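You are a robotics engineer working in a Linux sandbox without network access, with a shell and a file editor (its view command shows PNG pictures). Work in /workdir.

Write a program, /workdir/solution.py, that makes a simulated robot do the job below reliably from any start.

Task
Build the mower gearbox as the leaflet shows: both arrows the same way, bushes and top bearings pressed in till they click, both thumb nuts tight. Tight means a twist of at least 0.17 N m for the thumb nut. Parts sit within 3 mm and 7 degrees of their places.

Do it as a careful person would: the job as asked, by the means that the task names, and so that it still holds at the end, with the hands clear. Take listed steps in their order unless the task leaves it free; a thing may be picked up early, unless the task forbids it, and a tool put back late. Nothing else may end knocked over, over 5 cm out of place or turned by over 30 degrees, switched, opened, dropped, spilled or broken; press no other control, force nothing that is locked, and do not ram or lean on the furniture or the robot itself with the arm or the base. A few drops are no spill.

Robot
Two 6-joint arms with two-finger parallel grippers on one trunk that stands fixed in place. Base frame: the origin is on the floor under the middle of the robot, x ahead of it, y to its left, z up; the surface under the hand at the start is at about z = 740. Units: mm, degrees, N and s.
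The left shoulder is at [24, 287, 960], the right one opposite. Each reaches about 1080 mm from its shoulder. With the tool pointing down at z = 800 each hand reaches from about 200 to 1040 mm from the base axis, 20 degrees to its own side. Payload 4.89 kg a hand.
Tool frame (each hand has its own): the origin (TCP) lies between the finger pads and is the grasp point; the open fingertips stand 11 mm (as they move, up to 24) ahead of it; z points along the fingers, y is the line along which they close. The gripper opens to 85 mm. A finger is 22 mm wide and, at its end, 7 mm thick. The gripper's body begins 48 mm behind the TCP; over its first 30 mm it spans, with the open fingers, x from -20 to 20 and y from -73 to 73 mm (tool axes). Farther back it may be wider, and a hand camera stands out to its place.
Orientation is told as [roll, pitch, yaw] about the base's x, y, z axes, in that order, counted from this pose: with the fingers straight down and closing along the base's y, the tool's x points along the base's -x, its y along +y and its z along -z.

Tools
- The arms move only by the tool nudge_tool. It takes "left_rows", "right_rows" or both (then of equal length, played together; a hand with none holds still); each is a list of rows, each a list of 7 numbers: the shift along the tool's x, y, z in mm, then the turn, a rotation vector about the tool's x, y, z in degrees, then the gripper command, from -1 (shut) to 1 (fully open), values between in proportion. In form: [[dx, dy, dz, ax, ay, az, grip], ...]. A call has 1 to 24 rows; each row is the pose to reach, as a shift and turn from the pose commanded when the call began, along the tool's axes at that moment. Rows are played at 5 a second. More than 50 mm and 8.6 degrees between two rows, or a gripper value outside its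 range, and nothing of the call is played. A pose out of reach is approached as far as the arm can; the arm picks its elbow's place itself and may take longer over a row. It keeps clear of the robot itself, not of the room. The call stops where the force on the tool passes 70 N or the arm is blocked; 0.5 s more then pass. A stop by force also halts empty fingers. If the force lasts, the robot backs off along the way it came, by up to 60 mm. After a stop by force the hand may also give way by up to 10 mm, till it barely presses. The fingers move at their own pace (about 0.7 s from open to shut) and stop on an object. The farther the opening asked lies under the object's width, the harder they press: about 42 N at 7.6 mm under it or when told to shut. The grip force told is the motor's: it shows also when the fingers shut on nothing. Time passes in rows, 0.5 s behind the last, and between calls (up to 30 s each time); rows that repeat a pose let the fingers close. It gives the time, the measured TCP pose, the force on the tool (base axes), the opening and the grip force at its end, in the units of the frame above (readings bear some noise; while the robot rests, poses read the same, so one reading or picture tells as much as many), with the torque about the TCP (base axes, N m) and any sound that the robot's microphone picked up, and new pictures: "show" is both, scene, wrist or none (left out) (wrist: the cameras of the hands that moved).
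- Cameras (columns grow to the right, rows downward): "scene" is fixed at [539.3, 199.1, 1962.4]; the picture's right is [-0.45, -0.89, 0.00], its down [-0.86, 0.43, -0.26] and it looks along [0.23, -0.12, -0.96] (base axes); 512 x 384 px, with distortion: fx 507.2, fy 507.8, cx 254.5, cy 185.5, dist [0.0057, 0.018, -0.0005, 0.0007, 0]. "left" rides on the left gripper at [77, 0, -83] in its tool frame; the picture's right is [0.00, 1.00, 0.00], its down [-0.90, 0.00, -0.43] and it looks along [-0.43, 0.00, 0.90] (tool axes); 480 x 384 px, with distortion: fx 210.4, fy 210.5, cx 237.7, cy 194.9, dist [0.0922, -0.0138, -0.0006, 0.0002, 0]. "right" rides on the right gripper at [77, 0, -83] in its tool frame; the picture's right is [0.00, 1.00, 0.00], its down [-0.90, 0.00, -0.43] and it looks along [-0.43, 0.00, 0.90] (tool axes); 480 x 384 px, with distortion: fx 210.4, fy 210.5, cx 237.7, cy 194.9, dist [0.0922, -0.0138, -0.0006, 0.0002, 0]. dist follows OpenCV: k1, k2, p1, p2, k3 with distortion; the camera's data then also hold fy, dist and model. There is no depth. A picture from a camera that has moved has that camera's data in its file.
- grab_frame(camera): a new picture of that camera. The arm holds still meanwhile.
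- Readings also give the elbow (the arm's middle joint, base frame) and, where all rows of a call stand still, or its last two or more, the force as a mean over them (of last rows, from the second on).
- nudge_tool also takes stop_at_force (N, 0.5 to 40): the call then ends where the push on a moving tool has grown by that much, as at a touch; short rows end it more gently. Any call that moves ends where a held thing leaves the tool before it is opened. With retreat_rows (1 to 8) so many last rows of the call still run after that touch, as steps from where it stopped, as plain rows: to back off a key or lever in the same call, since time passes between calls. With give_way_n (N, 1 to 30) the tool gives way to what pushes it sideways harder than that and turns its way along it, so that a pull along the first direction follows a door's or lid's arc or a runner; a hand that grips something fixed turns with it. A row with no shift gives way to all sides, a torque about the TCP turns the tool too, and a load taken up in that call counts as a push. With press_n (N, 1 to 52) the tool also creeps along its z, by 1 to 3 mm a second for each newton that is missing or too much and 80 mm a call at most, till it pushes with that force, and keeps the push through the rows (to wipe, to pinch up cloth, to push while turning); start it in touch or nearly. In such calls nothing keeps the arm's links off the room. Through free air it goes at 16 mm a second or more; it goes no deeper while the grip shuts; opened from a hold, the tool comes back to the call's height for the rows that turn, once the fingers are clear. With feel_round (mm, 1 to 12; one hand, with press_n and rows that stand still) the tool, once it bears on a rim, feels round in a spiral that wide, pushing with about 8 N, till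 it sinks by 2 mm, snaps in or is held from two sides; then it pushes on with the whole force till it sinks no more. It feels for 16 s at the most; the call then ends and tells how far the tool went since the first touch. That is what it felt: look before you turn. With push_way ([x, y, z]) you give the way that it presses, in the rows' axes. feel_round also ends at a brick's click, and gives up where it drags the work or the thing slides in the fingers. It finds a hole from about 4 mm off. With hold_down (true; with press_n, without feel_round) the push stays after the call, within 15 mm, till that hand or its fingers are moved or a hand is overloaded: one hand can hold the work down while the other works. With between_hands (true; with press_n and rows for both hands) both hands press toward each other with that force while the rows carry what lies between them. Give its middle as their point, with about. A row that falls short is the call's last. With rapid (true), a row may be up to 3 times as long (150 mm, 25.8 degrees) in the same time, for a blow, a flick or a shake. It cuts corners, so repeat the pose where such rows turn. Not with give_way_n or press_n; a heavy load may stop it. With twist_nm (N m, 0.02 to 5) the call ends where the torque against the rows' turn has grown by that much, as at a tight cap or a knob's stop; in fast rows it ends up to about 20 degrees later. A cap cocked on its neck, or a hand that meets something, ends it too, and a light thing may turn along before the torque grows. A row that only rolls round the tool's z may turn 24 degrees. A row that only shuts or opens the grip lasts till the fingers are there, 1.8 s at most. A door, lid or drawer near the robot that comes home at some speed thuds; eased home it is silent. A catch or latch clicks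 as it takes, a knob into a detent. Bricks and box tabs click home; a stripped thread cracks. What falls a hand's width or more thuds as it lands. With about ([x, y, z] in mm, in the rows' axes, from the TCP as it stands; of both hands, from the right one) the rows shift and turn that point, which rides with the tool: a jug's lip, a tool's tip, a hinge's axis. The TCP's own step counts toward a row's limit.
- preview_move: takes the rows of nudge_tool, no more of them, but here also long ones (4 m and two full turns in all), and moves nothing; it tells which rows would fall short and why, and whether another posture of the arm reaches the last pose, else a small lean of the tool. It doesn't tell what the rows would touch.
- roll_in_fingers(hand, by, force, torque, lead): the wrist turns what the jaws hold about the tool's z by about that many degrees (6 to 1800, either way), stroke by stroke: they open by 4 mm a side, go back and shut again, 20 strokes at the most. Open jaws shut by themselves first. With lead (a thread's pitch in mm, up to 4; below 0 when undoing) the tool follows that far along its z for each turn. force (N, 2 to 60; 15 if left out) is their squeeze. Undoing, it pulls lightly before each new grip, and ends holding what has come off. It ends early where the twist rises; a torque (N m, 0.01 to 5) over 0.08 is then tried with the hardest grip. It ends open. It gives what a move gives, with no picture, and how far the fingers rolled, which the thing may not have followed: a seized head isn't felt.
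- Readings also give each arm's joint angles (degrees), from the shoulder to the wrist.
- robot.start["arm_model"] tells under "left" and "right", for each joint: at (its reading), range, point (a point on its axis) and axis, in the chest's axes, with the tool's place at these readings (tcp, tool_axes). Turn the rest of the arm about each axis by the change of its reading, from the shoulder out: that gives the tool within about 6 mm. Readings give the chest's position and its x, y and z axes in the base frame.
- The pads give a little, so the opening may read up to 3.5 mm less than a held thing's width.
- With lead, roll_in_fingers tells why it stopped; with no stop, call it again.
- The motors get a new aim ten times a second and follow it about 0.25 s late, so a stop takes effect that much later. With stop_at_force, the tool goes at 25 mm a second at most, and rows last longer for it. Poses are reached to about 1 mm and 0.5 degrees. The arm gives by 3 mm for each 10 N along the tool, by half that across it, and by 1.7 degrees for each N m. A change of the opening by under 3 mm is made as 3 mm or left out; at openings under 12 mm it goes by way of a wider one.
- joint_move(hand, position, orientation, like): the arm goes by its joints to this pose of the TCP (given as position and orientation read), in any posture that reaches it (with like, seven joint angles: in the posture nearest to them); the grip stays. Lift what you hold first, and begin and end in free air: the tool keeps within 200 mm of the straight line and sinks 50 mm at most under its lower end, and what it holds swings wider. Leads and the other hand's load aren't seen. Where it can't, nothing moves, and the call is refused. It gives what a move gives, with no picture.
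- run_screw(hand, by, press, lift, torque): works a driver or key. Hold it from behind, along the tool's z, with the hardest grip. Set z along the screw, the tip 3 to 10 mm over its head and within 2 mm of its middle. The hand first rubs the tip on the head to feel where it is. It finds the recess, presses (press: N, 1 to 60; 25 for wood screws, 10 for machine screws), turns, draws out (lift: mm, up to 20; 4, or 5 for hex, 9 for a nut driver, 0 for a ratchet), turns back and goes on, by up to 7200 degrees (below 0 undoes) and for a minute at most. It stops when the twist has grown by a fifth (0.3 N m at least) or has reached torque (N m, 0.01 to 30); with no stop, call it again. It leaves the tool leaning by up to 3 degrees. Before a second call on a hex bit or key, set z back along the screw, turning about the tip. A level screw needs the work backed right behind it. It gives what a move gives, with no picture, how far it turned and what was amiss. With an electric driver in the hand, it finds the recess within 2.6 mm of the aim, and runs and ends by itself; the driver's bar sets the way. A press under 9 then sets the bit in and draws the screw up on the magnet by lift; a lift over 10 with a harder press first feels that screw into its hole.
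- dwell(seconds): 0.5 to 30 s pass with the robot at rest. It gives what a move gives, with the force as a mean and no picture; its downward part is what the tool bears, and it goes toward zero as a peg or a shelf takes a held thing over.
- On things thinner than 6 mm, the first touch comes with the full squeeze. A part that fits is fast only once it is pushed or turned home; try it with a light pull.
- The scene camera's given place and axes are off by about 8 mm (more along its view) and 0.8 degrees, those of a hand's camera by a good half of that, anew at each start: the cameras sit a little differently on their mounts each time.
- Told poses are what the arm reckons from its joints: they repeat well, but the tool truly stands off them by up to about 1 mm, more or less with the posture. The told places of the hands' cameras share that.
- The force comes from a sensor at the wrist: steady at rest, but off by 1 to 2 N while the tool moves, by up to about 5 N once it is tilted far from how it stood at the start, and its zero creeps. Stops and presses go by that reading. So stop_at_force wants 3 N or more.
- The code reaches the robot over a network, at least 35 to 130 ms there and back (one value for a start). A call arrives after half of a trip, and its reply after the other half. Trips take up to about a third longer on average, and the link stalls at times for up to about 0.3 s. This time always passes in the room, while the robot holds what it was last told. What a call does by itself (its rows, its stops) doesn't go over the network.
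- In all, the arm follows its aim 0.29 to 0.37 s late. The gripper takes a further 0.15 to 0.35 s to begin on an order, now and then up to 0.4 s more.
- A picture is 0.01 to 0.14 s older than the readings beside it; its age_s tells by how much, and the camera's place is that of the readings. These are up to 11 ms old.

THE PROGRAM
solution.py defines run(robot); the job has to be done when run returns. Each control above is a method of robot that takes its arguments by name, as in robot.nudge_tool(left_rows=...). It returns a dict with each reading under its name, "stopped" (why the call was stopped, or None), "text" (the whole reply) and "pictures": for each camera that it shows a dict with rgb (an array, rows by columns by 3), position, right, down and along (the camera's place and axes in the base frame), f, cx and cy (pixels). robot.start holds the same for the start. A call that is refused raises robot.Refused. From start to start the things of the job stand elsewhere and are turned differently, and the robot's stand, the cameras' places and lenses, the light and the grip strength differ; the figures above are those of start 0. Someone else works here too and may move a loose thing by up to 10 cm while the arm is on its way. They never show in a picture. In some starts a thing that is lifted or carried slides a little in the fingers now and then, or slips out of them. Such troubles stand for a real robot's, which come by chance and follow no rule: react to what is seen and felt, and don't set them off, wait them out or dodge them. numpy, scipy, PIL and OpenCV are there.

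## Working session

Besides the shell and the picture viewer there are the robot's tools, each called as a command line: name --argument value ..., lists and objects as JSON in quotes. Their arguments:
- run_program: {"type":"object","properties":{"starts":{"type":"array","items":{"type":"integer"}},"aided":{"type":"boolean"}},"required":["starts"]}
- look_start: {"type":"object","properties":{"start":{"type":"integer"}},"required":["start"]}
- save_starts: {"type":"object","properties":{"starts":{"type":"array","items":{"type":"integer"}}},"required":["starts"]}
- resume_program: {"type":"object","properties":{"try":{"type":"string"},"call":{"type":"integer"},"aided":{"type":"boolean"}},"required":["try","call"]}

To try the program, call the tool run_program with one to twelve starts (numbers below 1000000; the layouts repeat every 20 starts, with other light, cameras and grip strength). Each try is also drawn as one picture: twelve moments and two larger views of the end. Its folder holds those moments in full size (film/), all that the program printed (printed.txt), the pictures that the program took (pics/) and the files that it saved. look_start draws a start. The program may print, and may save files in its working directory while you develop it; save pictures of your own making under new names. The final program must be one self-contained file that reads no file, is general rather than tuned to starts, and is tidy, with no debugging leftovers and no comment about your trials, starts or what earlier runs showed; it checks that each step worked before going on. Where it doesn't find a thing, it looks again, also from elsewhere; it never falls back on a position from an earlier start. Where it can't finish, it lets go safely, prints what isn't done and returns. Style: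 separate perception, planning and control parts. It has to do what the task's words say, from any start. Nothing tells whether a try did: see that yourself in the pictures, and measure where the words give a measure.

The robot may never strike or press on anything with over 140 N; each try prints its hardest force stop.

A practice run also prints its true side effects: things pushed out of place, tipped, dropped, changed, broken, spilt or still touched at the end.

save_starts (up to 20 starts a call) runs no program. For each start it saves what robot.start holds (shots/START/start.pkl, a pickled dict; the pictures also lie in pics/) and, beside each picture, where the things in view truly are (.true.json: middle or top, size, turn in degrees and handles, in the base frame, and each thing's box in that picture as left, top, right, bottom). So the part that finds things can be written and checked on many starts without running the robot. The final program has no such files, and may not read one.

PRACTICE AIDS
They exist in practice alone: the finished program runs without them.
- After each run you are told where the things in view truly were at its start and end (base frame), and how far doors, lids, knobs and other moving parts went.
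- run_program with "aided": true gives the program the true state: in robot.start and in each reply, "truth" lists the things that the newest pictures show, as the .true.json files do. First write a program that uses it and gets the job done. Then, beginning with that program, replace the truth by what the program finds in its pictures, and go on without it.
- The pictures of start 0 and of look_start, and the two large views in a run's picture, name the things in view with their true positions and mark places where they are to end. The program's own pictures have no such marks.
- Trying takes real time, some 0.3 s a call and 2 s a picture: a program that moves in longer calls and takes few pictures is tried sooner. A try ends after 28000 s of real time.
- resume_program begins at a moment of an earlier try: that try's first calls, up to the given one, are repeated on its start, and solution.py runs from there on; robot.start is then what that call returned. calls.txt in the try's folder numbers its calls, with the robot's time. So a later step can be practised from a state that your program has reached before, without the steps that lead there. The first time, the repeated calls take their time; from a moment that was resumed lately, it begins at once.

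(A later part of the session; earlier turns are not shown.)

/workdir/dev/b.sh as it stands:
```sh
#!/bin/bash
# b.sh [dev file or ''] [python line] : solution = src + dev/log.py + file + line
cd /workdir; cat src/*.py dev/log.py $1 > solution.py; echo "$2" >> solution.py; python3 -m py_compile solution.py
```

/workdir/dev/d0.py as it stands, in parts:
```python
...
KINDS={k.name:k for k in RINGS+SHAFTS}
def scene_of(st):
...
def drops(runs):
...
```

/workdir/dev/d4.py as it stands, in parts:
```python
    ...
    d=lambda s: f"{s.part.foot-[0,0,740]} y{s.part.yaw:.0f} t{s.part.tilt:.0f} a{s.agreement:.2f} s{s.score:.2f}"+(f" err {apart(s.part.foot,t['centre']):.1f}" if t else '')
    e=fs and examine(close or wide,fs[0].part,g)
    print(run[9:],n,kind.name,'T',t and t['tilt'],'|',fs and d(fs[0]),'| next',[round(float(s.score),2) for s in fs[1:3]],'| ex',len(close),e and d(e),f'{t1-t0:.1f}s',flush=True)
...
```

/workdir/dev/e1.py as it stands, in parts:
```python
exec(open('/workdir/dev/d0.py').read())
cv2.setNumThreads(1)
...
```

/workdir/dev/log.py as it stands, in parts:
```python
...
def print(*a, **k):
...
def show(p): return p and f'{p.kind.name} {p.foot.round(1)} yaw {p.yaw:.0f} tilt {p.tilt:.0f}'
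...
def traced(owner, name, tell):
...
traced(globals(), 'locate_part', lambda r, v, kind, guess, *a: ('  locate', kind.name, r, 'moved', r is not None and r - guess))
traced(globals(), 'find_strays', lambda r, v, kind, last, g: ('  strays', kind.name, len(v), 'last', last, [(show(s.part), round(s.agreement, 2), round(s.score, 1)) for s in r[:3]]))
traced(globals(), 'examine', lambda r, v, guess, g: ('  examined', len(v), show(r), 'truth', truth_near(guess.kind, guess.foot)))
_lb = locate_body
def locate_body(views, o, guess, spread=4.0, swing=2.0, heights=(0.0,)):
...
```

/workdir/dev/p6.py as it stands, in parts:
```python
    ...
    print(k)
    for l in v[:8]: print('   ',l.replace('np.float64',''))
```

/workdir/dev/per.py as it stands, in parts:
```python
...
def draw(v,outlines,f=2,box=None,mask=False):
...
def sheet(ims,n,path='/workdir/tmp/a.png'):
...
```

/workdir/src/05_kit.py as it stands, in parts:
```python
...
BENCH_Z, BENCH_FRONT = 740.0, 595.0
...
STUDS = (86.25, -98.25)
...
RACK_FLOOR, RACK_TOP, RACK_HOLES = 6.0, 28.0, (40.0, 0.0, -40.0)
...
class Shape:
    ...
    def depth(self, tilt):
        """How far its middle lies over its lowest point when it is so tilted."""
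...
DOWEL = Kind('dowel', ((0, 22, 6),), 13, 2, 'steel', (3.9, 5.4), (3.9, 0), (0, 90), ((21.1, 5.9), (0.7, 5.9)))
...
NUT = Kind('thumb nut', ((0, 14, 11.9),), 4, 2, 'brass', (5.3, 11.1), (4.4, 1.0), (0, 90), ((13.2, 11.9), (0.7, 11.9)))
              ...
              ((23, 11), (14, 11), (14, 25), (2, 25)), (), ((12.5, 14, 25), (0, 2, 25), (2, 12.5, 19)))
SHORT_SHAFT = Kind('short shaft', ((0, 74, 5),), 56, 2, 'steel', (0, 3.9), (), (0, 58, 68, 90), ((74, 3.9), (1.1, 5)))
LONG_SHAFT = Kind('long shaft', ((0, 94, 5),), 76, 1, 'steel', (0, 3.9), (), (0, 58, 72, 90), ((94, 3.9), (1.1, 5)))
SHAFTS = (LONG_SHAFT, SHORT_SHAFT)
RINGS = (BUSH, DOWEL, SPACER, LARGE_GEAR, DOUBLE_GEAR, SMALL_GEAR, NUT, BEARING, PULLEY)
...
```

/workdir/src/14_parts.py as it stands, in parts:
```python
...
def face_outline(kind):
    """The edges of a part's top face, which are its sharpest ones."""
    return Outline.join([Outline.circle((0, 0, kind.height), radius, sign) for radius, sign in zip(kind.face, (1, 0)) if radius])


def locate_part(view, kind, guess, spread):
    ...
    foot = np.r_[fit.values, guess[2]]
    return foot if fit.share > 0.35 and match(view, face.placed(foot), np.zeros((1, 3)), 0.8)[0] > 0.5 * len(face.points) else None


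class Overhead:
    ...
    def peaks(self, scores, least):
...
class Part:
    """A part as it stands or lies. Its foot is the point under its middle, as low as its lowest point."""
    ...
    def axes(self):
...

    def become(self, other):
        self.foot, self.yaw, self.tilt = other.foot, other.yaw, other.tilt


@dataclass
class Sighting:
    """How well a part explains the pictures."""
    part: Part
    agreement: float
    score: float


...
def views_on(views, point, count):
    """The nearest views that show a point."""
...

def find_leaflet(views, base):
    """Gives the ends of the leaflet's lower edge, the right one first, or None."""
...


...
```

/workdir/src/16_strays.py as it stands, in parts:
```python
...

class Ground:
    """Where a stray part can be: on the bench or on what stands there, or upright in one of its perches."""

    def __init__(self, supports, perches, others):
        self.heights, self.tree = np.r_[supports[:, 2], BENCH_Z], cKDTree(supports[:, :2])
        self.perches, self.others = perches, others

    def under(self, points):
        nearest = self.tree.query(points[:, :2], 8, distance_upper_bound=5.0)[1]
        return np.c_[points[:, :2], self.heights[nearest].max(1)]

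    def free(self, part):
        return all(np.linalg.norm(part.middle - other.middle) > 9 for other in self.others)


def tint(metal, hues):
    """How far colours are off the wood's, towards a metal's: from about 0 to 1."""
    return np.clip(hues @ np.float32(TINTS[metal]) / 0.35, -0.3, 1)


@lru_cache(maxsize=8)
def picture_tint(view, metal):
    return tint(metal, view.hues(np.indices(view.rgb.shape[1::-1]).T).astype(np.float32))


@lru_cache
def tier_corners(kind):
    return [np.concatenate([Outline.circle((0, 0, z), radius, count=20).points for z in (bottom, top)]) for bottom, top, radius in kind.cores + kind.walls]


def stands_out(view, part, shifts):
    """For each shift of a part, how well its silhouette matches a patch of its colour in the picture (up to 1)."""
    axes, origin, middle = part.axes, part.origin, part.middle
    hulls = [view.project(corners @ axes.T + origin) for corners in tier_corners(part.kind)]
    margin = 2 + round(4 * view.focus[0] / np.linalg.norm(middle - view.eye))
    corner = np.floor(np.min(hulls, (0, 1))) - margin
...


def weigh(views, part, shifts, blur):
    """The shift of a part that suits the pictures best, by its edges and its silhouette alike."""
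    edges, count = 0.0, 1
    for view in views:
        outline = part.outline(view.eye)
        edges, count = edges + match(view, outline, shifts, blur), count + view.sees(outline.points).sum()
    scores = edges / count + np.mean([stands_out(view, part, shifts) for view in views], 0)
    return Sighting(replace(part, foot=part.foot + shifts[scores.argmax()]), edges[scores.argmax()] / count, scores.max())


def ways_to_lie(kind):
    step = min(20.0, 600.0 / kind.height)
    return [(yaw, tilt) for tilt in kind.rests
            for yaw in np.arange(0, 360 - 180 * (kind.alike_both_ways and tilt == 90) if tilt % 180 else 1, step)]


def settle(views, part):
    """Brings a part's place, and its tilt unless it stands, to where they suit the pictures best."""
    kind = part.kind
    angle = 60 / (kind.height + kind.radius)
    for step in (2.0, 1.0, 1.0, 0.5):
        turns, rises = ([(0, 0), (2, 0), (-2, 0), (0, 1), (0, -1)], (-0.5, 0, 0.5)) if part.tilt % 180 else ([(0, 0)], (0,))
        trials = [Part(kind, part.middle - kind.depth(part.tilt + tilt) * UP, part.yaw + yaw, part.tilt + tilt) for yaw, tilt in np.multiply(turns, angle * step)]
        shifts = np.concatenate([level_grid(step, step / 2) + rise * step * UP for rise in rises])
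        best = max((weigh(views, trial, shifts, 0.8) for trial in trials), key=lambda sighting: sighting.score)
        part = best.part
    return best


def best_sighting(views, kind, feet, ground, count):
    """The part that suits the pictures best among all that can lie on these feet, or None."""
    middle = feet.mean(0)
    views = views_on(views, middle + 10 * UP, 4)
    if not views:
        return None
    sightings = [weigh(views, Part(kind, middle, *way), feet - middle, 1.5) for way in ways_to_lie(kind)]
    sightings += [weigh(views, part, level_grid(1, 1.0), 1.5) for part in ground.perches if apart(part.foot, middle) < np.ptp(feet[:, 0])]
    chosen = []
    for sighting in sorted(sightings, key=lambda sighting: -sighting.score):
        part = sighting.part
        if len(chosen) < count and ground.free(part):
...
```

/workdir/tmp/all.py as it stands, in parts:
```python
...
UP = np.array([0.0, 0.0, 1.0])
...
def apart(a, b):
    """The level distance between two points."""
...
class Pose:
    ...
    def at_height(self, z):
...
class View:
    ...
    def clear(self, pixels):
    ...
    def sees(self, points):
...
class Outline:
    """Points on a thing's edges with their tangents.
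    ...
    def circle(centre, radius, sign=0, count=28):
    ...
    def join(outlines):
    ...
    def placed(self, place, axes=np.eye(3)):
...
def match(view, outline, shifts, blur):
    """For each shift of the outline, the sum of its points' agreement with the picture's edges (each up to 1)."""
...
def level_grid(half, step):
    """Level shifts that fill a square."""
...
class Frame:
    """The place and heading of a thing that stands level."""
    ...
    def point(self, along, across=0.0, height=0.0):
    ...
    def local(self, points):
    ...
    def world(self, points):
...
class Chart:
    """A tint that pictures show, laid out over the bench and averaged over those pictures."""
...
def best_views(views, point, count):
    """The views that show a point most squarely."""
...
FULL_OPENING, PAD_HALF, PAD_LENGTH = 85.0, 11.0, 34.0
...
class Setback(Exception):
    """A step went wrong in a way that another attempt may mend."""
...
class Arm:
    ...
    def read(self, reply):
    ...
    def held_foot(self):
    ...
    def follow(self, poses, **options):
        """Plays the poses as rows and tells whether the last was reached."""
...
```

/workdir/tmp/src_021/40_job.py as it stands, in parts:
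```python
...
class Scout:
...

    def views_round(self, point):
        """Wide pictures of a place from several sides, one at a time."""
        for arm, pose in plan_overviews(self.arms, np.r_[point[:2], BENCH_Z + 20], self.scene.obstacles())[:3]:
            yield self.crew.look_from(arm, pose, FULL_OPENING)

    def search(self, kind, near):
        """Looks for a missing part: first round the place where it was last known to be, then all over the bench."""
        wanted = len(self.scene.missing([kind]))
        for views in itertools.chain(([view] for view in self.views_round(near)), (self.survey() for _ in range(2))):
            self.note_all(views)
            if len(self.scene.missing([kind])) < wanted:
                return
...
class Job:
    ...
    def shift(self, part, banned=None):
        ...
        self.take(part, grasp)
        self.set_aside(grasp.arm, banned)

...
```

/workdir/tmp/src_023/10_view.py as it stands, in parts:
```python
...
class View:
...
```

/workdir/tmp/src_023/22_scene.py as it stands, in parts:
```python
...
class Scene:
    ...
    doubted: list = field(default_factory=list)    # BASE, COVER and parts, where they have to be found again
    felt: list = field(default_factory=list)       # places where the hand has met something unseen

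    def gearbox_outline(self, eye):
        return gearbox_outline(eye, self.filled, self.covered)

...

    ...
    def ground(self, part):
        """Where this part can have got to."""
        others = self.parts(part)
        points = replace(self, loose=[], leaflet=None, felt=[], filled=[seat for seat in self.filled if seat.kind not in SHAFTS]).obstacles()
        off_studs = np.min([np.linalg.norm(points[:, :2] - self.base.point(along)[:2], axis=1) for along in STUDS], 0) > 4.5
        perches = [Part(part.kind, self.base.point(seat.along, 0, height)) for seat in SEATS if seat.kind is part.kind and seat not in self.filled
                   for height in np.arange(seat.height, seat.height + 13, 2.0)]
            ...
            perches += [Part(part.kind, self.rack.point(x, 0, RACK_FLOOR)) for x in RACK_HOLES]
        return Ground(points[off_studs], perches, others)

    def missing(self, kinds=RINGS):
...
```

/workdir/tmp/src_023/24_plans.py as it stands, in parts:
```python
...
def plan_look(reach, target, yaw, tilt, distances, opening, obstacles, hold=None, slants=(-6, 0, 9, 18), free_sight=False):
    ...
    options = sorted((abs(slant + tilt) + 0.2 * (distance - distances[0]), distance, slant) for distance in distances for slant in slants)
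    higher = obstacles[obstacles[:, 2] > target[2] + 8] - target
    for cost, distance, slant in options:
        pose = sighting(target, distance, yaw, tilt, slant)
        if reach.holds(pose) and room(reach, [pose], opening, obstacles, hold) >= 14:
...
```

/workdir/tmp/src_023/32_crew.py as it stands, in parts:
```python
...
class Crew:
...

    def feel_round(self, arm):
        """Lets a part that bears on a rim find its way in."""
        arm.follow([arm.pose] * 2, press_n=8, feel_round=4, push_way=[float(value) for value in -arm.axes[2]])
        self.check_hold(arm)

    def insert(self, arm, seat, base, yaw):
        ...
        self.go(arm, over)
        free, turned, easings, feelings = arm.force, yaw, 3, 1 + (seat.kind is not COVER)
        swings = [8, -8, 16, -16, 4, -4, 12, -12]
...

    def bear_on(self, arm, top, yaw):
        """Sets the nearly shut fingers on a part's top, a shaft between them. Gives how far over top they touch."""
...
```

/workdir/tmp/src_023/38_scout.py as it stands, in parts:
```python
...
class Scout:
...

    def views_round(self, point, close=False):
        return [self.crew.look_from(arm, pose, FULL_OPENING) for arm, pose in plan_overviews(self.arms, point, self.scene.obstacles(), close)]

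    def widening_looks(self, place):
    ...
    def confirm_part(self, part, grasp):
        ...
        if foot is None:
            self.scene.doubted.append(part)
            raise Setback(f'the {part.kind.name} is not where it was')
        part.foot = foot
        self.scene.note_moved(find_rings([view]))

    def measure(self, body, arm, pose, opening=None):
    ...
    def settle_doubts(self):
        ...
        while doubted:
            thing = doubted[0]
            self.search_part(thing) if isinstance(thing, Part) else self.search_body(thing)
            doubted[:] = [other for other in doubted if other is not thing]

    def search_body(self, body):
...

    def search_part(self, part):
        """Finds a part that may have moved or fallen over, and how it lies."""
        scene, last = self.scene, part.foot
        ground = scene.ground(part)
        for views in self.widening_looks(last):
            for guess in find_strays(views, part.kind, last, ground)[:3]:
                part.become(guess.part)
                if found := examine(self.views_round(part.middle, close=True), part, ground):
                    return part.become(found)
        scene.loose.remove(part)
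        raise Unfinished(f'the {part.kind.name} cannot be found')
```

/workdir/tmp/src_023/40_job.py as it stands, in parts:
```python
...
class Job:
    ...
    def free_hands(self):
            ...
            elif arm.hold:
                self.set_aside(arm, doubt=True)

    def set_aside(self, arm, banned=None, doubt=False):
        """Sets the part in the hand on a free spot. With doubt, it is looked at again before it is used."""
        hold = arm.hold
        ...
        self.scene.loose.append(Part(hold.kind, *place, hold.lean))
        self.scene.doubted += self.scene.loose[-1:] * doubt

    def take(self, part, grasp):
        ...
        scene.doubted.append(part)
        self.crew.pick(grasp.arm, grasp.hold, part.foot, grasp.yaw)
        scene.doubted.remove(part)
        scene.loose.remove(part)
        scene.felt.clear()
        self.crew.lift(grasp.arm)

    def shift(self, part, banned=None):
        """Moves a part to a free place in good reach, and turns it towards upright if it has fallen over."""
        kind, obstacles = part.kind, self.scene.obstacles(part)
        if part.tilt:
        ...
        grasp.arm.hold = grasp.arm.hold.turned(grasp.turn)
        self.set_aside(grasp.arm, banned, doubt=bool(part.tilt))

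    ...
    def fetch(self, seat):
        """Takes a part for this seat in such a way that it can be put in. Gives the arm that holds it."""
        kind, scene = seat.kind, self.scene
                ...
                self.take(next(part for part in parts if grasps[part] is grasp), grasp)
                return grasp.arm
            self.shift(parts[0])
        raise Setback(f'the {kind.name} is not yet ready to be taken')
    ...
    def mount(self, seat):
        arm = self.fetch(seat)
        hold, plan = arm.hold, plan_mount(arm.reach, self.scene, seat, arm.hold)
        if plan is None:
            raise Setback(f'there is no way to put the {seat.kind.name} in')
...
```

```bash
cd /workdir; python3 - <<'E'
def sub(path, old, new):
    s=open(path).read(); assert s.count(old)==1,(path,old,s.count(old)); open(path,'w').write(s.replace(old,new))
K='src/05_kit.py'
s=open(K).read().replace("'steel', (0, 3.9), ()","'steel', (3.3, 4.9), ()"); open(K,'w').write(s)
P='src/14_parts.py'
sub(P,"""    return Outline.join([Outline.circle((0, 0, kind.height), radius, sign) for radius, sign in zip(kind.face, (1, 0)) if radius])
""","""    return Outline.join([Outline.circle((0, 0, kind.height), radius, sign) for radius, sign in zip(kind.face, (int(kind in RINGS), 0))])
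""")
sub(P,"""    return foot if fit.share > 0.35 and match(view, face.placed(foot), np.zeros((1, 3)), 0.8)[0] > 0.5 * len(face.points) else None
""","""    agreement = match(view, face.placed(foot), np.zeros((1, 3)), 0.8)[0] / len(face.points)
    return foot if agreement > 0.4 and agreement + weigh([view], Part(kind, foot), level_grid(1, 0.5), 0.8).score > 1.25 else None
""")
sub(P,"""    agreement: float
    score: float
""","""    agreement: float      # the share of its outline that lies on edges
    score: float
    extent: float = 0.0   # how many points of its outline are in sight
""")
sub(P,'''def find_leaflet(''','''def track_rack(views, rack):
    """Finds the rack again after it may have been pushed aside. Gives its frame, or None."""
    near = best_views(views, rack.point(0, 0, RACK_TOP), 3)
    if not near:
        return None
    frame, fit = locate_body(near, rack_outline, rack, 105.0, 8.0)
    return Frame(np.r_[frame.place[:2], BENCH_Z], frame.yaw) if fit.share > 0.55 and fit.count > 60 else None


def find_leaflet(''')
S='src/16_strays.py'
s=open(S).read()
a=s.index('class Ground'); b=s.index('def tint(')
s=s[:a]+'''class Ground:
    """Where a stray part can be: on the bench or on what stands there, or upright in one of its perches."""

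    def __init__(self, supports, perches, others, disproved):
        self.heights, self.tree = np.r_[supports[:, 2], BENCH_Z], cKDTree(supports[:, :2])
        self.perches, self.others, self.disproved = perches, others, disproved

    def under(self, points):
        nearest = self.tree.query(points[:, :2], 8, distance_upper_bound=5.0)[1]
        return np.c_[points[:, :2], self.heights[nearest].max(1)]

    def gap(self, point):
        return self.tree.query(point[:2])[0]

    def free(self, part):
        return all(np.linalg.norm(part.middle - other.middle) > 9 for other in self.others)

    def distrust(self, part):
        """A mark against a sighting for each time that the fingers did not find a part like it."""
        return 0.12 * sum(alike(part, other) for other in self.disproved)


def alike(a, b):
    agreement = a.axes[:, 2] @ b.axes[:, 2]
    return a.kind is b.kind and np.linalg.norm(a.foot - b.foot) < 6 and (abs(agreement) if a.kind.alike_both_ways else agreement) > 0.8


'''+s[b:]
a=s.index('def weigh(')
s=s[:a]+'''def weigh(views, part, shifts, blur):
    """The shift of a part that suits the pictures best, by its edges and its silhouette alike."""
    edges, extent = 0.0, 1
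    for view in views:
        outline = part.outline(view.eye)
        edges += match(view, outline, shifts, blur)
        extent += max(view.sees(outline.points).sum(), 0.75 * len(outline.points))
    scores = edges / extent + np.mean([stands_out(view, part, shifts) for view in views], 0)
    return Sighting(replace(part, foot=part.foot + shifts[scores.argmax()]), edges[scores.argmax()] / extent, scores.max(), extent)


def rough_sightings(views, kind, tile, ground):
    """For each way that a part can lie on a square of places, where it suits the pictures. The best come first."""
    middle, feet = tile.mean(0), ground.under(tile)
    reach, step = np.ptp(tile[:, 0]), min(20.0, 600.0 / kind.height)
    sightings = [weigh(views, part, level_grid(1, 1.0), 1.5) for part in ground.perches if apart(part.foot, middle) < reach]
    for tilt in kind.rests:
        propped = kind in SHAFTS and tilt % 90
        if not propped or ground.gap(middle) < kind.height / 2 + reach / 2:
            yaws = np.arange(0, 180 if kind.alike_both_ways and tilt == 90 else 360, step) if tilt % 180 else [0.0]
            sightings += [weigh(views, Part(kind, middle, yaw, tilt), (tile if propped else feet) - middle, 1.5) for yaw in yaws]
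    return sorted((sighting for sighting in sightings if ground.free(sighting.part)), key=lambda sighting: -sighting.score)


def settle(views, part, ground):
    """Brings a part's place, and its tilt unless it stands, to where they suit the pictures best."""
    kind = part.kind
    angle = 60 / (kind.height + kind.radius)
    for step in (2.0, 1.0, 1.0, 0.5):
        turns, rises = ([(0, 0), (2, 0), (-2, 0), (0, 1), (0, -1)], (-0.5, 0, 0.5)) if part.tilt % 180 else ([(0, 0)], (0,))
        trials = [Part(kind, part.middle - kind.depth(part.tilt + tilt) * UP, part.yaw + yaw, part.tilt + tilt) for yaw, tilt in np.multiply(turns, angle * step)]
        shifts = np.concatenate([level_grid(step, step / 2) + rise * step * UP for rise in rises])
        best = max((weigh(views, trial, shifts, 0.8) for trial in trials), key=lambda sighting: sighting.score)
        part = best.part
    part.foot[2] = max(part.foot[2], BENCH_Z)
    best.score -= ground.distrust(part)
    return best


def find_strays(views, kind, last, ground):
    """Searches pictures for a part that was last known to be at a place. Gives the likeliest sightings first."""
    level = BENCH_Z + min(kind.radius, kind.height / 2)
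    specks = Chart(views, partial(tint, kind.metal), level, 7 + 2 * int(kind.radius / 3)).peaks(60)
    specks = [speck for speck in specks if all(apart(speck, other.foot) > other.kind.radius + 3 for other in ground.others)]
    tiles = [speck + level_grid(6 + max(kind.radius, kind.height / 2) / 2, 2.0) for speck in specks[:14]]
    tiles += [np.r_[last[:2], BENCH_Z] + shift + level_grid(18, 2.0) for shift in level_grid(36, 36)]
    sightings, found = [], []
    for tile in tiles:
        if near := views_on(views, tile.mean(0) + 10 * UP, 4):
            sightings += [settle(near, rough.part, ground) for rough in rough_sightings(near, kind, tile, ground)[:1]]
    for sighting in sorted(sightings, key=lambda sighting: 0.0005 * min(apart(sighting.part.foot, last), 400) - sighting.score):
        if sighting.score > 0.6 and all(apart(sighting.part.foot, other.part.foot) > 10 for other in found):
            found.append(sighting)
    return found


def examine(views, guess, ground):
    """Tells from close pictures how a part lies near a guess.

    Of two ways to lie that fit about equally, the one that explains more edges wins, or else standing upright.
    """
    kind, views, chosen = guess.kind, views_on(views, guess.middle, 4), []
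    if not views:
        return Sighting(guess, 0.0, 0.0)
    for rough in rough_sightings(views, kind, np.r_[guess.foot[:2], BENCH_Z] + level_grid(9, 1.5), ground):
        rivals = [part for part in chosen if part.tilt == rough.part.tilt]
        if len(rivals) < 2 and not any(alike(rough.part, part) for part in rivals):
            chosen.append(rough.part)
    sightings = [settle(views, part, ground) for part in chosen + [guess]]
    most, steadiness = max(sighting.extent for sighting in sightings), 0.1 if kind.cores else 0.03
    return max(sightings, key=lambda each: each.score + (each.agreement - 0.3) * (each.extent / most - 1) + steadiness * (each.part.tilt == 0))
'''
open(S,'w').write(s)
C='src/22_scene.py'
sub(C,"""    felt: list = field(default_factory=list)       # places where the hand has met something unseen
""","""    felt: list = field(default_factory=list)       # places where the hand has met something unseen
    disproved: list = field(default_factory=list)  # parts that the fingers did not find as they had been seen
""")
sub(C,"return Ground(points[off_studs], perches, others)\n","""return Ground(points[off_studs], perches, others, self.disproved)

    def move_rack(self, rack):
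        for part in self.loose:
            if part.kind in SHAFTS and not part.tilt and min(apart(part.foot, self.rack.point(x)) for x in RACK_HOLES) < 8:
                part.foot = rack.world(self.rack.local(part.foot))
        self.rack = rack
""")
L='src/24_plans.py'
sub(L,"""    higher = obstacles[obstacles[:, 2] > target[2] + 8] - target
""","""    higher = obstacles[obstacles[:, 2] > target[2] + 8] - target
    higher = higher[np.hypot(higher[:, 0], higher[:, 1]) > 14]
""")
R='src/38_scout.py'
sub(R,"""    def views_round(self, point, close=False):
        return [self.crew.look_from(arm, pose, FULL_OPENING) for arm, pose in plan_overviews(self.arms, point, self.scene.obstacles(), close)]
""","""    def views_round(self, point):
        return [self.crew.look_from(arm, pose, FULL_OPENING) for arm, pose in plan_overviews(self.arms, point, self.scene.obstacles())]

    def close_ups(self, guess):
        self.scene.loose.append(guess)
        try:
            looks = plan_overviews(self.arms, guess.middle, self.scene.obstacles(), close=True)
            return [self.crew.look_from(arm, pose, FULL_OPENING) for arm, pose in looks]
        finally:
            self.scene.loose.remove(guess)
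""")
sub(R,"""            thing = doubted[0]
            self.search_part(thing) if isinstance(thing, Part) else self.search_body(thing)
""","""            thing = doubted[0]
            search = self.search_part if isinstance(thing, Part) else self.search_body
            search(thing)
""")
s=open(R).read(); a=s.index('    def search_part(')
s=s[:a]+'''    def search_part(self, part):
        """Finds a part that may have moved or fallen over, and how it lies. The longer it takes, the less sure a sighting need be."""
        scene, found = self.scene, []
        for sure, views in zip((1.05, 0.85, 0.75, 0.65), self.widening_looks(part.foot)):
            if part.kind in SHAFTS and scene.rack:
                scene.move_rack(track_rack(views, scene.rack) or scene.rack)
            ground = scene.ground(part)
            guesses = [guess.part for guess in find_strays(views, part.kind, part.foot, ground)]
            for guess in [guess for guess in guesses if not any(alike(guess, each.part) for each in found)][:2]:
                close = self.close_ups(guess)
                found.append(examine(close if len(close) > 1 else close + views, guess, ground))
                if found[-1].score > 1.05:
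                    break
            best = max(found, key=lambda sighting: sighting.score, default=None)
            if best and best.score > sure:
                part.foot, part.yaw, part.tilt = best.part.foot, best.part.yaw, best.part.tilt
                return
        scene.loose.remove(part)
        raise Unfinished(f'the {part.kind.name} cannot be found')


'''
open(R,'w').write(s)
sub(P,'''

    def become(self, other):
        self.foot, self.yaw, self.tilt = other.foot, other.yaw, other.tilt
''','\n')
J='src/40_job.py'
sub(J,"""        scene.doubted.append(part)
        self.crew.pick(grasp.arm, grasp.hold, part.foot, grasp.yaw)
        scene.doubted.remove(part)
        scene.loose.remove(part)
""","""        try:
            self.crew.pick(grasp.arm, grasp.hold, part.foot, grasp.yaw)
        except Setback:
            scene.doubted.append(part)
            scene.disproved.append(replace(part))
            raise
        scene.loose.remove(part)
        scene.disproved.clear()
""")
sub(J,'''Gives the arm that holds it."""''','''Gives the grasp."""''')
sub(J,"""                return grasp.arm
            self.shift(parts[0])""","""                return grasp
            self.shift(parts[0])""")
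sub(J,"""        arm = self.fetch(seat)
        hold, plan = arm.hold, plan_mount(arm.reach, self.scene, seat, arm.hold)
""","""        grasp = self.fetch(seat)
        arm, hold, plan = grasp.arm, grasp.arm.hold, plan_mount(grasp.arm.reach, self.scene, seat, grasp.hold)
""")
W='src/32_crew.py'
sub(W,'''    def feel_round(self, arm):
        """Lets a part that bears on a rim find its way in."""
        arm.follow([arm.pose] * 2, press_n=8, feel_round=4, push_way=[float(value) for value in -arm.axes[2]])
        self.check_hold(arm)
''','''    def coax(self, arm):
        """Pushes lightly on a part that sticks in a mouth. If it bears on the rim instead, it feels its way in."""
        start = arm.position[2]
        arm.follow([arm.pose] * 8, press_n=8, push_way=[float(value) for value in -arm.axes[2]])
        self.check_hold(arm)
        if arm.position[2] > start - 3:
            arm.follow([arm.pose] * 2, press_n=8, feel_round=4, push_way=[float(value) for value in -arm.axes[2]])
            self.check_hold(arm)
''')
s=open(W).read(); a=s.index("        free, turned, easings"); b=s.index("    def bear_on(")
s=s[:a]+'''        free, turned, easings, coaxings = arm.force, yaw, 3, 2
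        swings = [8, -8, 16, -16, 4, -4, 12, -12]
        while (height := self.lower(arm, place, turned, rest - 4.5, (*gates, rest, rest - 2))) > rest + 2.3:
            push = (arm.force - free) * [1, 1, 0]
            if np.linalg.norm(push) > 1.6 and easings:
                place, easings = place + 0.2 * push, easings - 1
            elif height < gates[-1] - 5:
                return False
            elif height < seat.teeth + 4 and swings:
                arm.move(hold.pose(place + (height + 1.5) * UP, turned))
                turned = yaw + swings.pop(0)
                arm.move(hold.pose(place + (height + 1.5) * UP, turned))
            elif coaxings and height > seat.teeth + 4:
                self.coax(arm)
                place, coaxings = np.r_[arm.held_foot[:2], place[2]], coaxings - 1
            else:
                break
        if height > rest + 2.3 or (height < rest - 3.8 and arm.force[2] < free[2] + 2):
            arm.move(arm.pose.at_height(over.position[2]), 5)
            self.check_hold(arm)
            raise Setback(f'the {seat.kind.name} does not go into its place')
        return True

'''+s[b:]
open(W,'w').write(s)
G='dev/log.py'
sub(G,"lambda r, v, guess, g: ('  examined', len(v), show(r), 'truth'","lambda r, v, guess, g: ('  examined', len(v), show(r.part), round(r.agreement, 2), round(r.score, 2), 'truth'")
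sub(G,"round(s.score, 1))","round(s.score, 2))")
s=open(G).read().replace("_lb = locate_body","traced(globals(), 'track_rack', lambda r, v, rack: ('  rack', r, rack))\n_lb = locate_body"); open(G,'w').write(s)
s=open('dev/d4.py').read().replace("e=fs and examine(close or wide,fs[0].part,g)","e=fs and examine(close or wide,fs[0].part,g)"); open('dev/d4.py','w').write(s)
E
(python3 dev/d4.py 012 > tmp/o1.txt 2>&1 &  python3 dev/d4.py 345 > tmp/o2.txt 2>&1; wait); cat tmp/o1.txt tmp/o2.txt | sed -e 's/np.float64//g' | awk -F'|' '{print $1 "|" $3 "|" $4}' | sed -e 's/\[ *[-0-9. ]*\] y/y/' | sort -k3,4 | cut -c1-120
```

```text
1 14 bush T 70 | next [1.18, 0.74] | ex 0 y316 t70 a0.68 s1.55 err 0.9 9.5s
1 16 bush T 180 | next [0.97] | ex 3 y0 t180 a0.75 s1.64 err 1.5 8.8s
1 17 bush T 180 | next [0.74, 0.72] | ex 3 y0 t180 a0.75 s1.66 err 1.3 9.0s
11 1 bush T 90 | next [1.15, 1.06] | ex 0 y-37 t90 a0.67 s1.56 err 289.1 7.6s
11 6 bush T 70 | next [0.73, 0.71] | ex 0 y22 t66 a0.52 s1.39 err 0.6 9.7s
11 9 bush T 0 | next [1.2, 0.8] | ex 0 y0 t0 a0.73 s1.44 err 0.7 8.6s
15 11 bush T 0 | next [0.74, 0.71] | ex 0 y0 t0 a0.79 s1.60 err 1.2 7.9s
15 14 bush T 70 | next [] | ex 0 y2 t68 a0.60 s1.44 err 0.9 8.8s
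15 17 bush T 70 | next [0.96, 0.79] | ex 0 y178 t71 a0.68 s1.58 err 1.0 8.1s
3 11 bush T 0 | next [0.77, 0.75] | ex 0 y0 t0 a0.86 s1.64 err 1.1 7.8s
3 13 bush T 70 | next [] | ex 0 y202 t66 a0.44 s1.29 err 1.5 8.9s
3 6 bush T 180 | next [0.99, 0.64] | ex 3 y0 t180 a0.77 s1.65 err 1.1 9.9s
8 11 bush T 0 | next [0.94, 0.73] | ex 0 y0 t0 a0.79 s1.61 err 0.0 8.1s
8 17 bush T 0 | next [0.66, 0.63] | ex 0 y0 t0 a0.83 s1.64 err 1.0 8.7s
8 2 bush T 0 | next [1.14, 0.65] | ex 0 y0 t0 a0.86 s1.67 err 1.0 7.7s
9 12 bush T 149 | next [0.96, 0.83] | ex 0 y0 t61 a0.49 s1.29 err 4.3 10.2s
9 3 bush T 70 | next [0.98] | ex 0 y106 t70 a0.47 s1.32 err 1.1 8.7s
1 13 double gear T 0 | next [0.82, 0.77] | ex 0 y0 t0 a0.63 s1.18 err 1.5 20.5s
15 2 double gear T 0 | next [0.79] | ex 0 y75 t150 a0.53 s1.04 err 10.7 18.7s
3 10 double gear T 0 | next [0.76] | ex 0 y0 t0 a0.58 s1.17 err 0.9 21.1s
8 9 double gear T 0 | next [0.64, 0.75] | ex 0 y0 t0 a0.61 s1.19 err 0.8 18.6s
9 17 double gear T 0 | next [0.79] | ex 0 y0 t0 a0.54 s1.24 err 0.1 23.6s
1 10 dowel T 90 | next [1.14, 1.26] | ex 3 y164 t98 a0.44 s1.33 err 1.2 3.4s
1 4 dowel T 90 | next [0.97, 0.92] | ex 3 y2 t85 a0.48 s1.36 err 1.3 3.0s
11 0 dowel T 90 | next [0.98, 0.86] | ex 3 y69 t87 a0.46 s1.24 err 0.6 3.5s
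11 10 dowel T 90 | next [1.08, 1.0] | ex 3 y0 t0 a0.00 s0.00 err 280.7 3.1s
15 13 dowel T 90 | next [1.04, 0.97] | ex 3 y158 t93 a0.63 s1.55 err 1.0 3.4s
15 7 dowel T 90 | next [1.04, 0.92] | ex 3 y38 t88 a0.62 s1.47 err 1.0 3.0s
3 3 dowel T 90 | next [1.27, 1.25] | ex 3 y109 t90 a0.58 s1.42 err 0.8 3.6s
3 4 dowel T 90 | next [0.9, 0.88] | ex 3 y64 t89 a0.61 s1.46 err 0.5 3.4s
8 1 dowel T 90 | next [0.96, 0.96] | ex 3 y151 t87 a0.65 s1.57 err 0.8 3.2s
8 12 dowel T 90 | next [1.11, 0.95] | ex 3 y84 t89 a0.48 s1.36 err 0.8 3.1s
9 15 dowel T 90 | next [0.96, 0.94] | ex 3 y54 t90 a0.56 s1.43 err 0.5 3.3s
9 4 dowel T 90 | next [1.25, 0.92] | ex 3 y6 t88 a0.53 s1.43 err 0.8 3.4s
1 0 large gear T 0 | next [0.99, 0.72] | ex 0 y0 t0 a0.64 s1.41 err 0.5 12.9s
15 9 large gear T 0 | next [0.82, 0.65] | ex 0 y0 t0 a0.69 s1.36 err 1.2 10.4s
3 1 large gear T 0 | next [0.71] | ex 0 y0 t0 a0.73 s1.43 err 1.0 12.8s
8 6 large gear T 0 | next [0.69, 0.62] | ex 0 y0 t0 a0.71 s1.37 err 0.9 11.0s
9 7 large gear T 0 | next [0.88, 0.6] | ex 0 y0 t0 a0.70 s1.38 err 0.6 13.5s
1 15 long shaft T 90 | next [0.64, 0.62] | ex 3 y91 t91 a0.73 s1.38 err 1.6 21.0s
11 13 long shaft T 90 | next [1.1, 0.92] | ex 3 y93 t90 a0.62 s1.39 err 0.9 22.8s
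15 15 long shaft T 90 | next [0.91, 0.86] | ex 3 y75 t90 a0.68 s1.48 err 0.5 22.1s
3 16 long shaft T 90 | next [1.34, 1.27] | ex 3 y63 t90 a0.64 s1.41 err 1.1 31.4s
8 0 long shaft T 90 | next [1.19, 1.04] | ex 3 y67 t90 a0.64 s1.47 err 0.8 35.7s
9 11 long shaft T 90 | next [1.14, 1.0] | ex 3 y53 t90 a0.65 s1.47 err 0.5 39.4s
1 9 pulley T 0 | next [0.91, 0.7] | ex 0 y0 t0 a0.74 s1.62 err 0.9 11.9s
11 16 pulley T 0 | next [0.84, 0.8] | ex 0 y0 t0 a0.79 s1.64 err 0.6 10.7s
15 5 pulley T 0 | next [0.89, 0.69] | ex 0 y0 t0 a0.75 s1.60 err 0.6 12.1s
3 9 pulley T 0 | next [0.73] | ex 0 y0 t0 a0.80 s1.66 err 0.8 11.7s
8 4 pulley T 0 | next [0.93, 0.73] | ex 0 y0 t0 a0.84 s1.74 err 0.8 10.2s
9 13 pulley T 0 | next [1.09, 0.78] | ex 0 y0 t0 a0.80 s1.71 err 0.6 11.5s
1 12 short shaft T 0 | next [0.8, 0.91] | ex 0 y94 t88 a0.82 s1.35 err 305.0 10.5s
11 12 short shaft T 90 | next [0.87, 0.8] | ex 3 y4 t90 a0.64 s1.39 err 0.4 28.5s
11 4 short shaft T 90 | next [0.88, 0.86] | ex 3 y69 t89 a0.58 s1.36 err 0.7 14.7s
15 1 short shaft T 90 | next [1.18, 1.1] | ex 3 y78 t91 a0.58 s1.37 err 0.4 22.1s
15 8 short shaft T 90 | next [1.2, 0.82] | ex 3 y56 t89 a0.60 s1.45 err 1.1 13.6s
3 14 short shaft T 90 | next [1.18, 0.95] | ex 3 y62 t89 a0.65 s1.29 err 1.1 16.9s
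3 2 short shaft T 90 | next [0.86, 0.81] | ex 3 y69 t90 a0.57 s1.31 err 1.2 13.9s
8 13 short shaft T 90 | next [1.28, 1.01] | ex 3 y73 t90 a0.55 s1.22 err 1.0 19.1s
8 7 short shaft T 90 | next [1.51, 1.41] | ex 3 y67 t90 a0.79 s1.72 err 134.9 13.6s
9 16 short shaft T 90 | next [1.32, 1.05] | ex 3 y74 t90 a0.61 s1.36 err 0.5 10.4s
9 9 short shaft T 90 | next [1.27, 1.09] | ex 3 y97 t91 a0.67 s1.37 err 0.8 15.1s
1 6 small gear T 0 | next [1.25, 0.9] | ex 0 y0 t0 a0.75 s1.43 err 2.0 9.1s
11 15 small gear T 0 | next [0.8, 0.75] | ex 0 y0 t0 a0.84 s1.52 err 1.2 7.8s
15 0 small gear T 0 | next [1.31, 1.1] | ex 0 y0 t0 a0.80 s1.55 err 1.8 7.9s
3 7 small gear T 0 | next [0.81, 0.76] | ex 0 y0 t0 a0.81 s1.50 err 0.9 9.0s
8 16 small gear T 0 | next [0.89, 0.78] | ex 0 y0 t0 a0.85 s1.50 err 0.7 8.3s
9 10 small gear T 0 | next [1.01, 0.69] | ex 0 y0 t0 a0.81 s1.39 err 0.8 9.7s
1 7 spacer T 180 | next [0.86, 0.9] | ex 3 y0 t0 a0.92 s1.80 err 1.1 3.1s
11 3 spacer T 90 | next [1.05, 0.79] | ex 0 y114 t89 a0.57 s1.43 err 1.4 2.9s
15 10 spacer T 90 | next [0.92, 0.85] | ex 0 y89 t86 a0.65 s1.58 err 1.3 2.6s
3 12 spacer T 180 | next [0.95, 0.78] | ex 3 y0 t0 a0.89 s1.69 err 1.1 2.8s
8 14 spacer T 0 | next [0.86, 0.78] | ex 3 y0 t0 a0.88 s1.70 err 1.0 3.1s
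9 5 spacer T 180 | next [1.06, 0.75] | ex 3 y80 t90 a0.00 s0.00 err 230.6 3.1s
1 11 thumb nut T None | next [0.64, 0.64] | ex 0 y0 t0 a0.87 s1.77 3.7s
1 2 thumb nut T None | next [0.61] | ex 0 y0 t0 a0.83 s1.71 3.9s
11 17 thumb nut T None | next [1.36, 1.03] | ex 0 y0 t0 a0.84 s1.75 2.6s
15 4 thumb nut T None | next [] | ex 0 y135 t89 a0.53 s1.44 3.6s
3 0 thumb nut T None | next [0.72] | ex 0 y0 t0 a0.88 s1.81 2.8s
3 17 thumb nut T None | next [1.61, 0.66] | ex 0 y0 t0 a0.85 s1.76 2.8s
8 10 thumb nut T None | next [1.72] | ex 0 y0 t0 a0.90 s1.74 3.2s
8 5 thumb nut T None | next [] | ex 0 y0 t0 a0.84 s1.69 3.6s
9 1 thumb nut T None | next [1.26, 1.24] | ex 0 y0 t0 a0.82 s1.69 3.1s
9 14 thumb nut T None | next [0.71] | ex 0 y45 t89 a0.56 s1.44 3.4s
1 3 top bearing T 180 | next [0.93, 0.75] | ex 3 y0 t180 a0.79 s1.64 err 0.5 10.0s
1 5 top bearing T None | next [0.76, 0.67] | ex 0 y0 t0 a0.85 s1.69 10.5s
1 8 top bearing T None | next [0.83, 0.79] | ex 0 y0 t180 a0.80 s1.68 11.0s
11 14 top bearing T None | next [1.27, 1.14] | ex 0 y0 t180 a0.78 s1.66 9.0s
11 7 top bearing T 63 | next [0.87, 0.86] | ex 0 y286 t61 a0.60 s1.27 err 0.8 9.8s
11 8 top bearing T None | next [1.19, 0.92] | ex 0 y42 t89 a0.68 s1.35 8.6s
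15 16 top bearing T None | next [0.86, 0.73] | ex 0 y0 t180 a0.75 s1.52 9.4s
15 3 top bearing T None | next [0.89, 0.75] | ex 0 y0 t180 a0.79 s1.64 10.1s
15 6 top bearing T 0 | next [1.01, 0.92] | ex 3 y0 t0 a0.90 s1.78 err 0.8 9.1s
3 15 top bearing T 0 | next [1.45, 1.26] | ex 3 y0 t0 a0.91 s1.77 err 1.2 8.6s
3 5 top bearing T None | next [0.9, 0.84] | ex 0 y238 t65 a0.64 s1.37 10.0s
8 15 top bearing T 63 | next [0.93, 0.96] | ex 0 y0 t0 a0.36 s1.16 err 1.0 10.0s
8 3 top bearing T 0 | next [1.0, 0.77] | ex 3 y0 t0 a0.89 s1.76 err 0.8 9.5s
8 8 top bearing T 0 | next [1.14, 0.83] | ex 3 y0 t0 a0.87 s1.78 err 0.6 8.9s
9 0 top bearing T 180 | next [0.97, 0.7] | ex 3 y0 t180 a0.82 s1.66 err 0.4 11.6s
9 2 top bearing T 0 | next [0.68, 0.69] | ex 3 y0 t0 a0.87 s0.81 err 0.7 10.8s
9 6 top bearing T None | next [0.95, 0.79] | ex 0 y304 t59 a0.51 s1.25 10.9s
```

```bash
cd /workdir; cat > dev/d9.py <<'E'
exec(open('/workdir/dev/d0.py').read())
cv2.setNumThreads(2)
want={('022_start11',1),('022_start11',10),('022_start1',12),('022_start8',7),('022_start9',5),('022_start8',15)}; ims=[]
for run,n,st,wide,close in drops(sorted({w[0] for w in want})):
    if (run,n) not in want: continue
    t=st.get('truth'); kind=KINDS[st['search'][0]]
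    sc=scene_of(st); part=sc.loose[st['search'][2]]; g=sc.ground(part)
    fs=find_strays(wide,kind,st['search'][1],g)
    print(run,n,kind.name,t['centre'],t['tilt'],'last',st['search'][1],[(s.part.foot,round(s.part.tilt),round(float(s.agreement),2),round(float(s.score),2)) for s in fs[:3]])
    for p in (fs[0].part.middle,np.array(t['centre']),fs[1].part.middle):
        vv=views_on(wide,p,1); v=(vv or wide)[0]
        im=draw(v,[s.part.outline(v.eye) for s in fs[:2]],2,(p,50)); cv2.putText(im,f"{run[9:]}/{n} {len(views_on(wide,p,4))}",(2,12),0,.45,(255,255,255)); ims.append(im)
sheet(ims,6)
E
python3 dev/d9.py
```

```text
022_start1 12 short shaft [861.0, 342.0, 777.0] 0 last [861. 342. 740.] [(array([860.  ,  38.75, 746.26]), 89, 0.82, 1.35), (array([861.5 , 341.25, 740.  ]), 0, 0.55, 0.8), (array([727., 153., 740.]), 90, 0.36, 0.91)]
022_start11 1 bush [899.0, -84.0, 750.0] 90 last [873. -78. 740.] [(array([684.  , 114.75, 740.25]), 90, 0.47, 1.31), (array([901.5, -82. , 740. ]), 0, 0.37, 1.15), (array([ 858.5 , -298.5 ,  741.93]), 92, 0.4, 1.06)]
022_start11 10 dowel [673.0, -182.0, 746.0] 90 last [669.89  11.94 740.  ] [(array([898.75, -15.25, 740.  ]), 0, 0.32, 1.17), (array([714.25, 164.  , 740.  ]), 88, 0.43, 1.08), (array([665.75, 210.5 , 740.  ]), 94, 0.43, 1.0)]
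022_start8 7 short shaft [752.0, 282.0, 745.0] 90 last [741. 246. 740.] [(array([823.  , 395.25, 740.  ]), 89, 0.7, 1.56), (array([830. , 411.5, 740. ]), 90, 0.65, 1.51), (array([752.  , 282.  , 740.27]), 88, 0.58, 1.41)]
022_start8 15 top bearing [693.0, -229.0, 751.0] 63 last [ 645. -258.  740.] [(array([ 692.25, -228.75,  740.  ]), 0, 0.36, 1.16), (array([ 620.25, -179.75,  740.  ]), 180, 0.28, 0.93), (array([849.75, -77.5 , 749.25]), 66, 0.34, 0.96)]
022_start9 5 spacer [875.0, -153.0, 764.0] 180 last [ 848.73 -159.7   740.  ] [(array([ 644.5 , -148.  ,  740.25]), 90, 0.53, 1.29), (array([ 874.75, -152.75,  758.  ]), 0, 0.8, 1.06), (array([ 877.73, -196.45,  744.6 ]), 89, 0.37, 0.75)]
```

View /workdir/tmp/a.png

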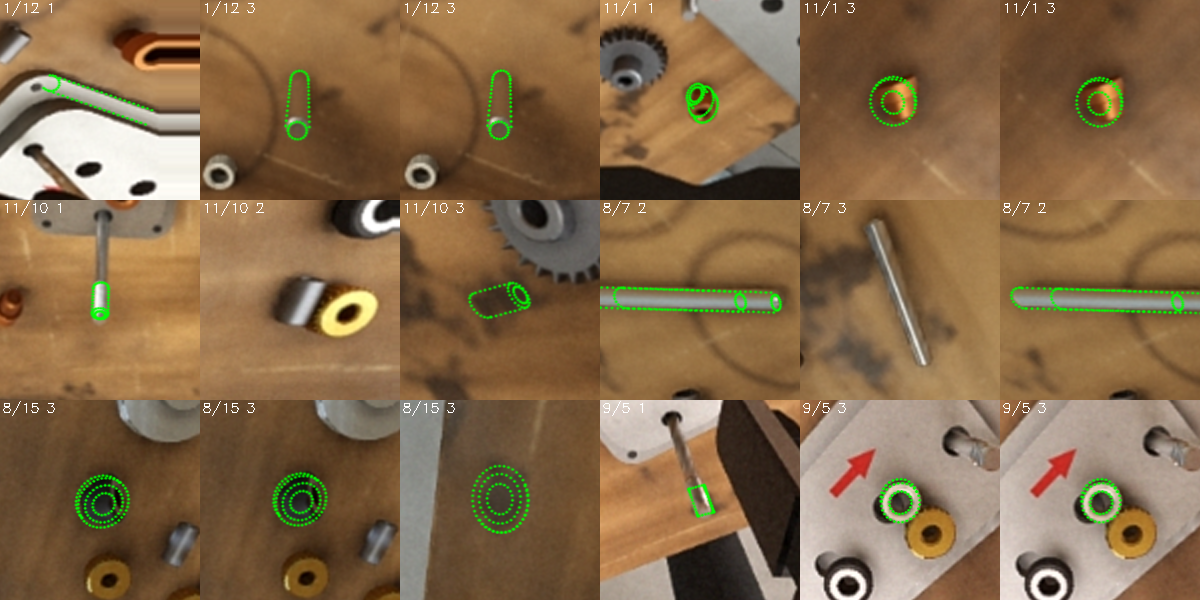

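```bash
cd /workdir; cat > dev/ed.py <<'E'
def sub(path, old, new):
    path='/workdir/'+path
    s=open(path).read(); assert s.count(old)==1,(path,old,s.count(old)); open(path,'w').write(s.replace(old,new))
K,V,B,P,S,H,C,L,A,W,R,J='src/05_kit.py src/10_view.py src/12_base.py src/14_parts.py src/16_strays.py src/20_reach.py src/22_scene.py src/24_plans.py src/30_arm.py src/32_crew.py src/38_scout.py src/40_job.py'.split()
G='dev/log.py'
E
python3 - <<'E'
exec(open('/workdir/dev/ed.py').read())
sub(S,'''def tier_corners(kind):
    return [np.concatenate([Outline.circle((0, 0, z), radius, count=20).points for z in (bottom, top)]) for bottom, top, radius in kind.cores + kind.walls]
''','''def tinted_tiers(kind, standing):
    """The rims of the tiers that show a part's colour. The side of a standing shaft only mirrors the wood."""
    tiers = ((kind.height - 3, kind.height, kind.radius),) if standing and kind in SHAFTS else kind.cores + kind.walls
    return np.array([np.concatenate([Outline.circle((0, 0, z), radius, count=20).points for z in (bottom, top)]) for bottom, top, radius in tiers])
''')
sub(S,'''    axes, origin, middle = part.axes, part.origin, part.middle
    hulls = [view.project(corners @ axes.T + origin) for corners in tier_corners(part.kind)]
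''','''    rims = tinted_tiers(part.kind, part.tilt == 0) @ part.axes.T + part.origin
    hulls, middle = view.project(rims), rims.mean((0, 1))
''')
sub(S,"    best.score -= ground.distrust(part)\n","    best.score -= ground.distrust(part) + 0.3 * (len(views) < 2)\n")
sub(S,'''    def __init__(self, supports, perches, others, disproved):
        self.heights, self.tree = np.r_[supports[:, 2], BENCH_Z], cKDTree(supports[:, :2])
        self.perches, self.others, self.disproved = perches, others, disproved
''','''    def __init__(self, supports, studs, perches, others, disproved):
        supports = supports[np.linalg.norm(supports[:, None, :2] - np.array(studs)[:, :2], axis=2).min(1) > 4.5]
        self.heights, self.tree = np.r_[supports[:, 2], BENCH_Z], cKDTree(supports[:, :2])
        self.studs, self.perches, self.others, self.disproved = studs, perches, others, disproved
''')
sub(S,'''        return all(np.linalg.norm(part.middle - other.middle) > 9 for other in self.others)
''','''        at_stud = part.kind not in (DOWEL, NUT) and min(apart(part.foot, stud) for stud in self.studs) < 9
        return not at_stud and all(np.linalg.norm(part.middle - other.middle) > 9 for other in self.others)
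''')
sub(S,"apart(speck, other.foot) > other.kind.radius + 3 for","apart(speck, other.foot) > other.kind.radius for")
sub(C,"""        off_studs = np.min([np.linalg.norm(points[:, :2] - self.base.point(along)[:2], axis=1) for along in STUDS], 0) > 4.5
""","")
sub(C,"return Ground(points[off_studs], perches, others, self.disproved)","return Ground(points, [self.base.point(along) for along in STUDS], perches, self.parts(part), self.disproved)")
sub(C,"        others = self.parts(part)\n","")
sub(J,"self.set_aside(arm, doubt=True)","self.set_aside(arm, doubt=arm.hold.kind in RINGS)")
sub(J,"self.scene.doubted += self.scene.loose[-1:] * doubt","if doubt or hold.lean:\n            self.scene.doubted.append(self.scene.loose[-1])")
sub(J,"self.set_aside(grasp.arm, banned, doubt=bool(part.tilt))","self.set_aside(grasp.arm, banned)")
sub(J,'''"""Sets the part in the hand on a free spot. With doubt, it is looked at again before it is used."""''','''"""Sets the part in the hand on a free spot. With doubt, or if it is laid down, it is looked at again before it is used."""''')
E
python3 dev/d9.py; for s in 0 3 7 12; do python3 dev/mock.py $s | tail -3; done
```

```text
022_start1 12 short shaft [861.0, 342.0, 777.0] 0 last [861. 342. 740.] [(array([861.25, 341.  , 740.  ]), 0, 0.53, 1.33), (array([860.  ,  38.75, 746.26]), 89, 0.82, 1.05), (array([1016.25,  224.  ,  743.02]), 60, 0.35, 0.81)]
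022_start11 1 bush [899.0, -84.0, 750.0] 90 last [873. -78. 740.] [(array([901.5, -82. , 740. ]), 0, 0.37, 1.15), (array([ 673.25, -194.75,  740.  ]), 96, 0.41, 1.23), (array([ 789., -137.,  740.]), 99, 0.33, 0.95)]
022_start11 10 dowel [673.0, -182.0, 746.0] 90 last [669.89  11.94 740.  ] [(array([ 672.25, -184.5 ,  740.  ]), 87, 0.41, 1.22), (array([714.25, 164.  , 740.  ]), 88, 0.43, 1.08), (array([665.75, 210.5 , 740.  ]), 94, 0.43, 1.0)]
022_start8 7 short shaft [752.0, 282.0, 745.0] 90 last [741. 246. 740.] [(array([823.  , 395.25, 740.  ]), 89, 0.7, 1.56), (array([830. , 411.5, 740. ]), 90, 0.65, 1.51), (array([752.  , 282.  , 740.27]), 88, 0.58, 1.41)]
022_start8 15 top bearing [693.0, -229.0, 751.0] 63 last [ 645. -258.  740.] [(array([ 853.75, -226.25,  740.  ]), 0, 0.82, 1.54), (array([ 692.25, -228.75,  740.  ]), 0, 0.36, 1.16), (array([ 620.25, -179.75,  740.  ]), 180, 0.28, 0.93)]
022_start9 5 spacer [875.0, -153.0, 764.0] 180 last [ 848.73 -159.7   740.  ] [(array([ 874.75, -152.75,  758.  ]), 0, 0.8, 1.06), (array([ 644.5 , -148.  ,  740.25]), 90, 0.53, 0.99), (array([ 877.73, -196.45,  744.6 ]), 89, 0.37, 0.75)]
AttributeError: 'NoneType' object has no attribute 'eye'

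   l22/-10* l23* r80[-140   80] r22* clock 99 cpu 3
AttributeError: 'NoneType' object has no attribute 'eye'

   r22* r12* r22* r24* l80[-70  20] l22* clock 133 cpu 5
AttributeError: 'NoneType' object has no attribute 'eye'

   l80[-20   0] l22* clock 58 cpu 2
AttributeError: 'NoneType' object has no attribute 'eye'

   l22* l23* l80/-8[-150   90] l22* clock 97 cpu 2
```

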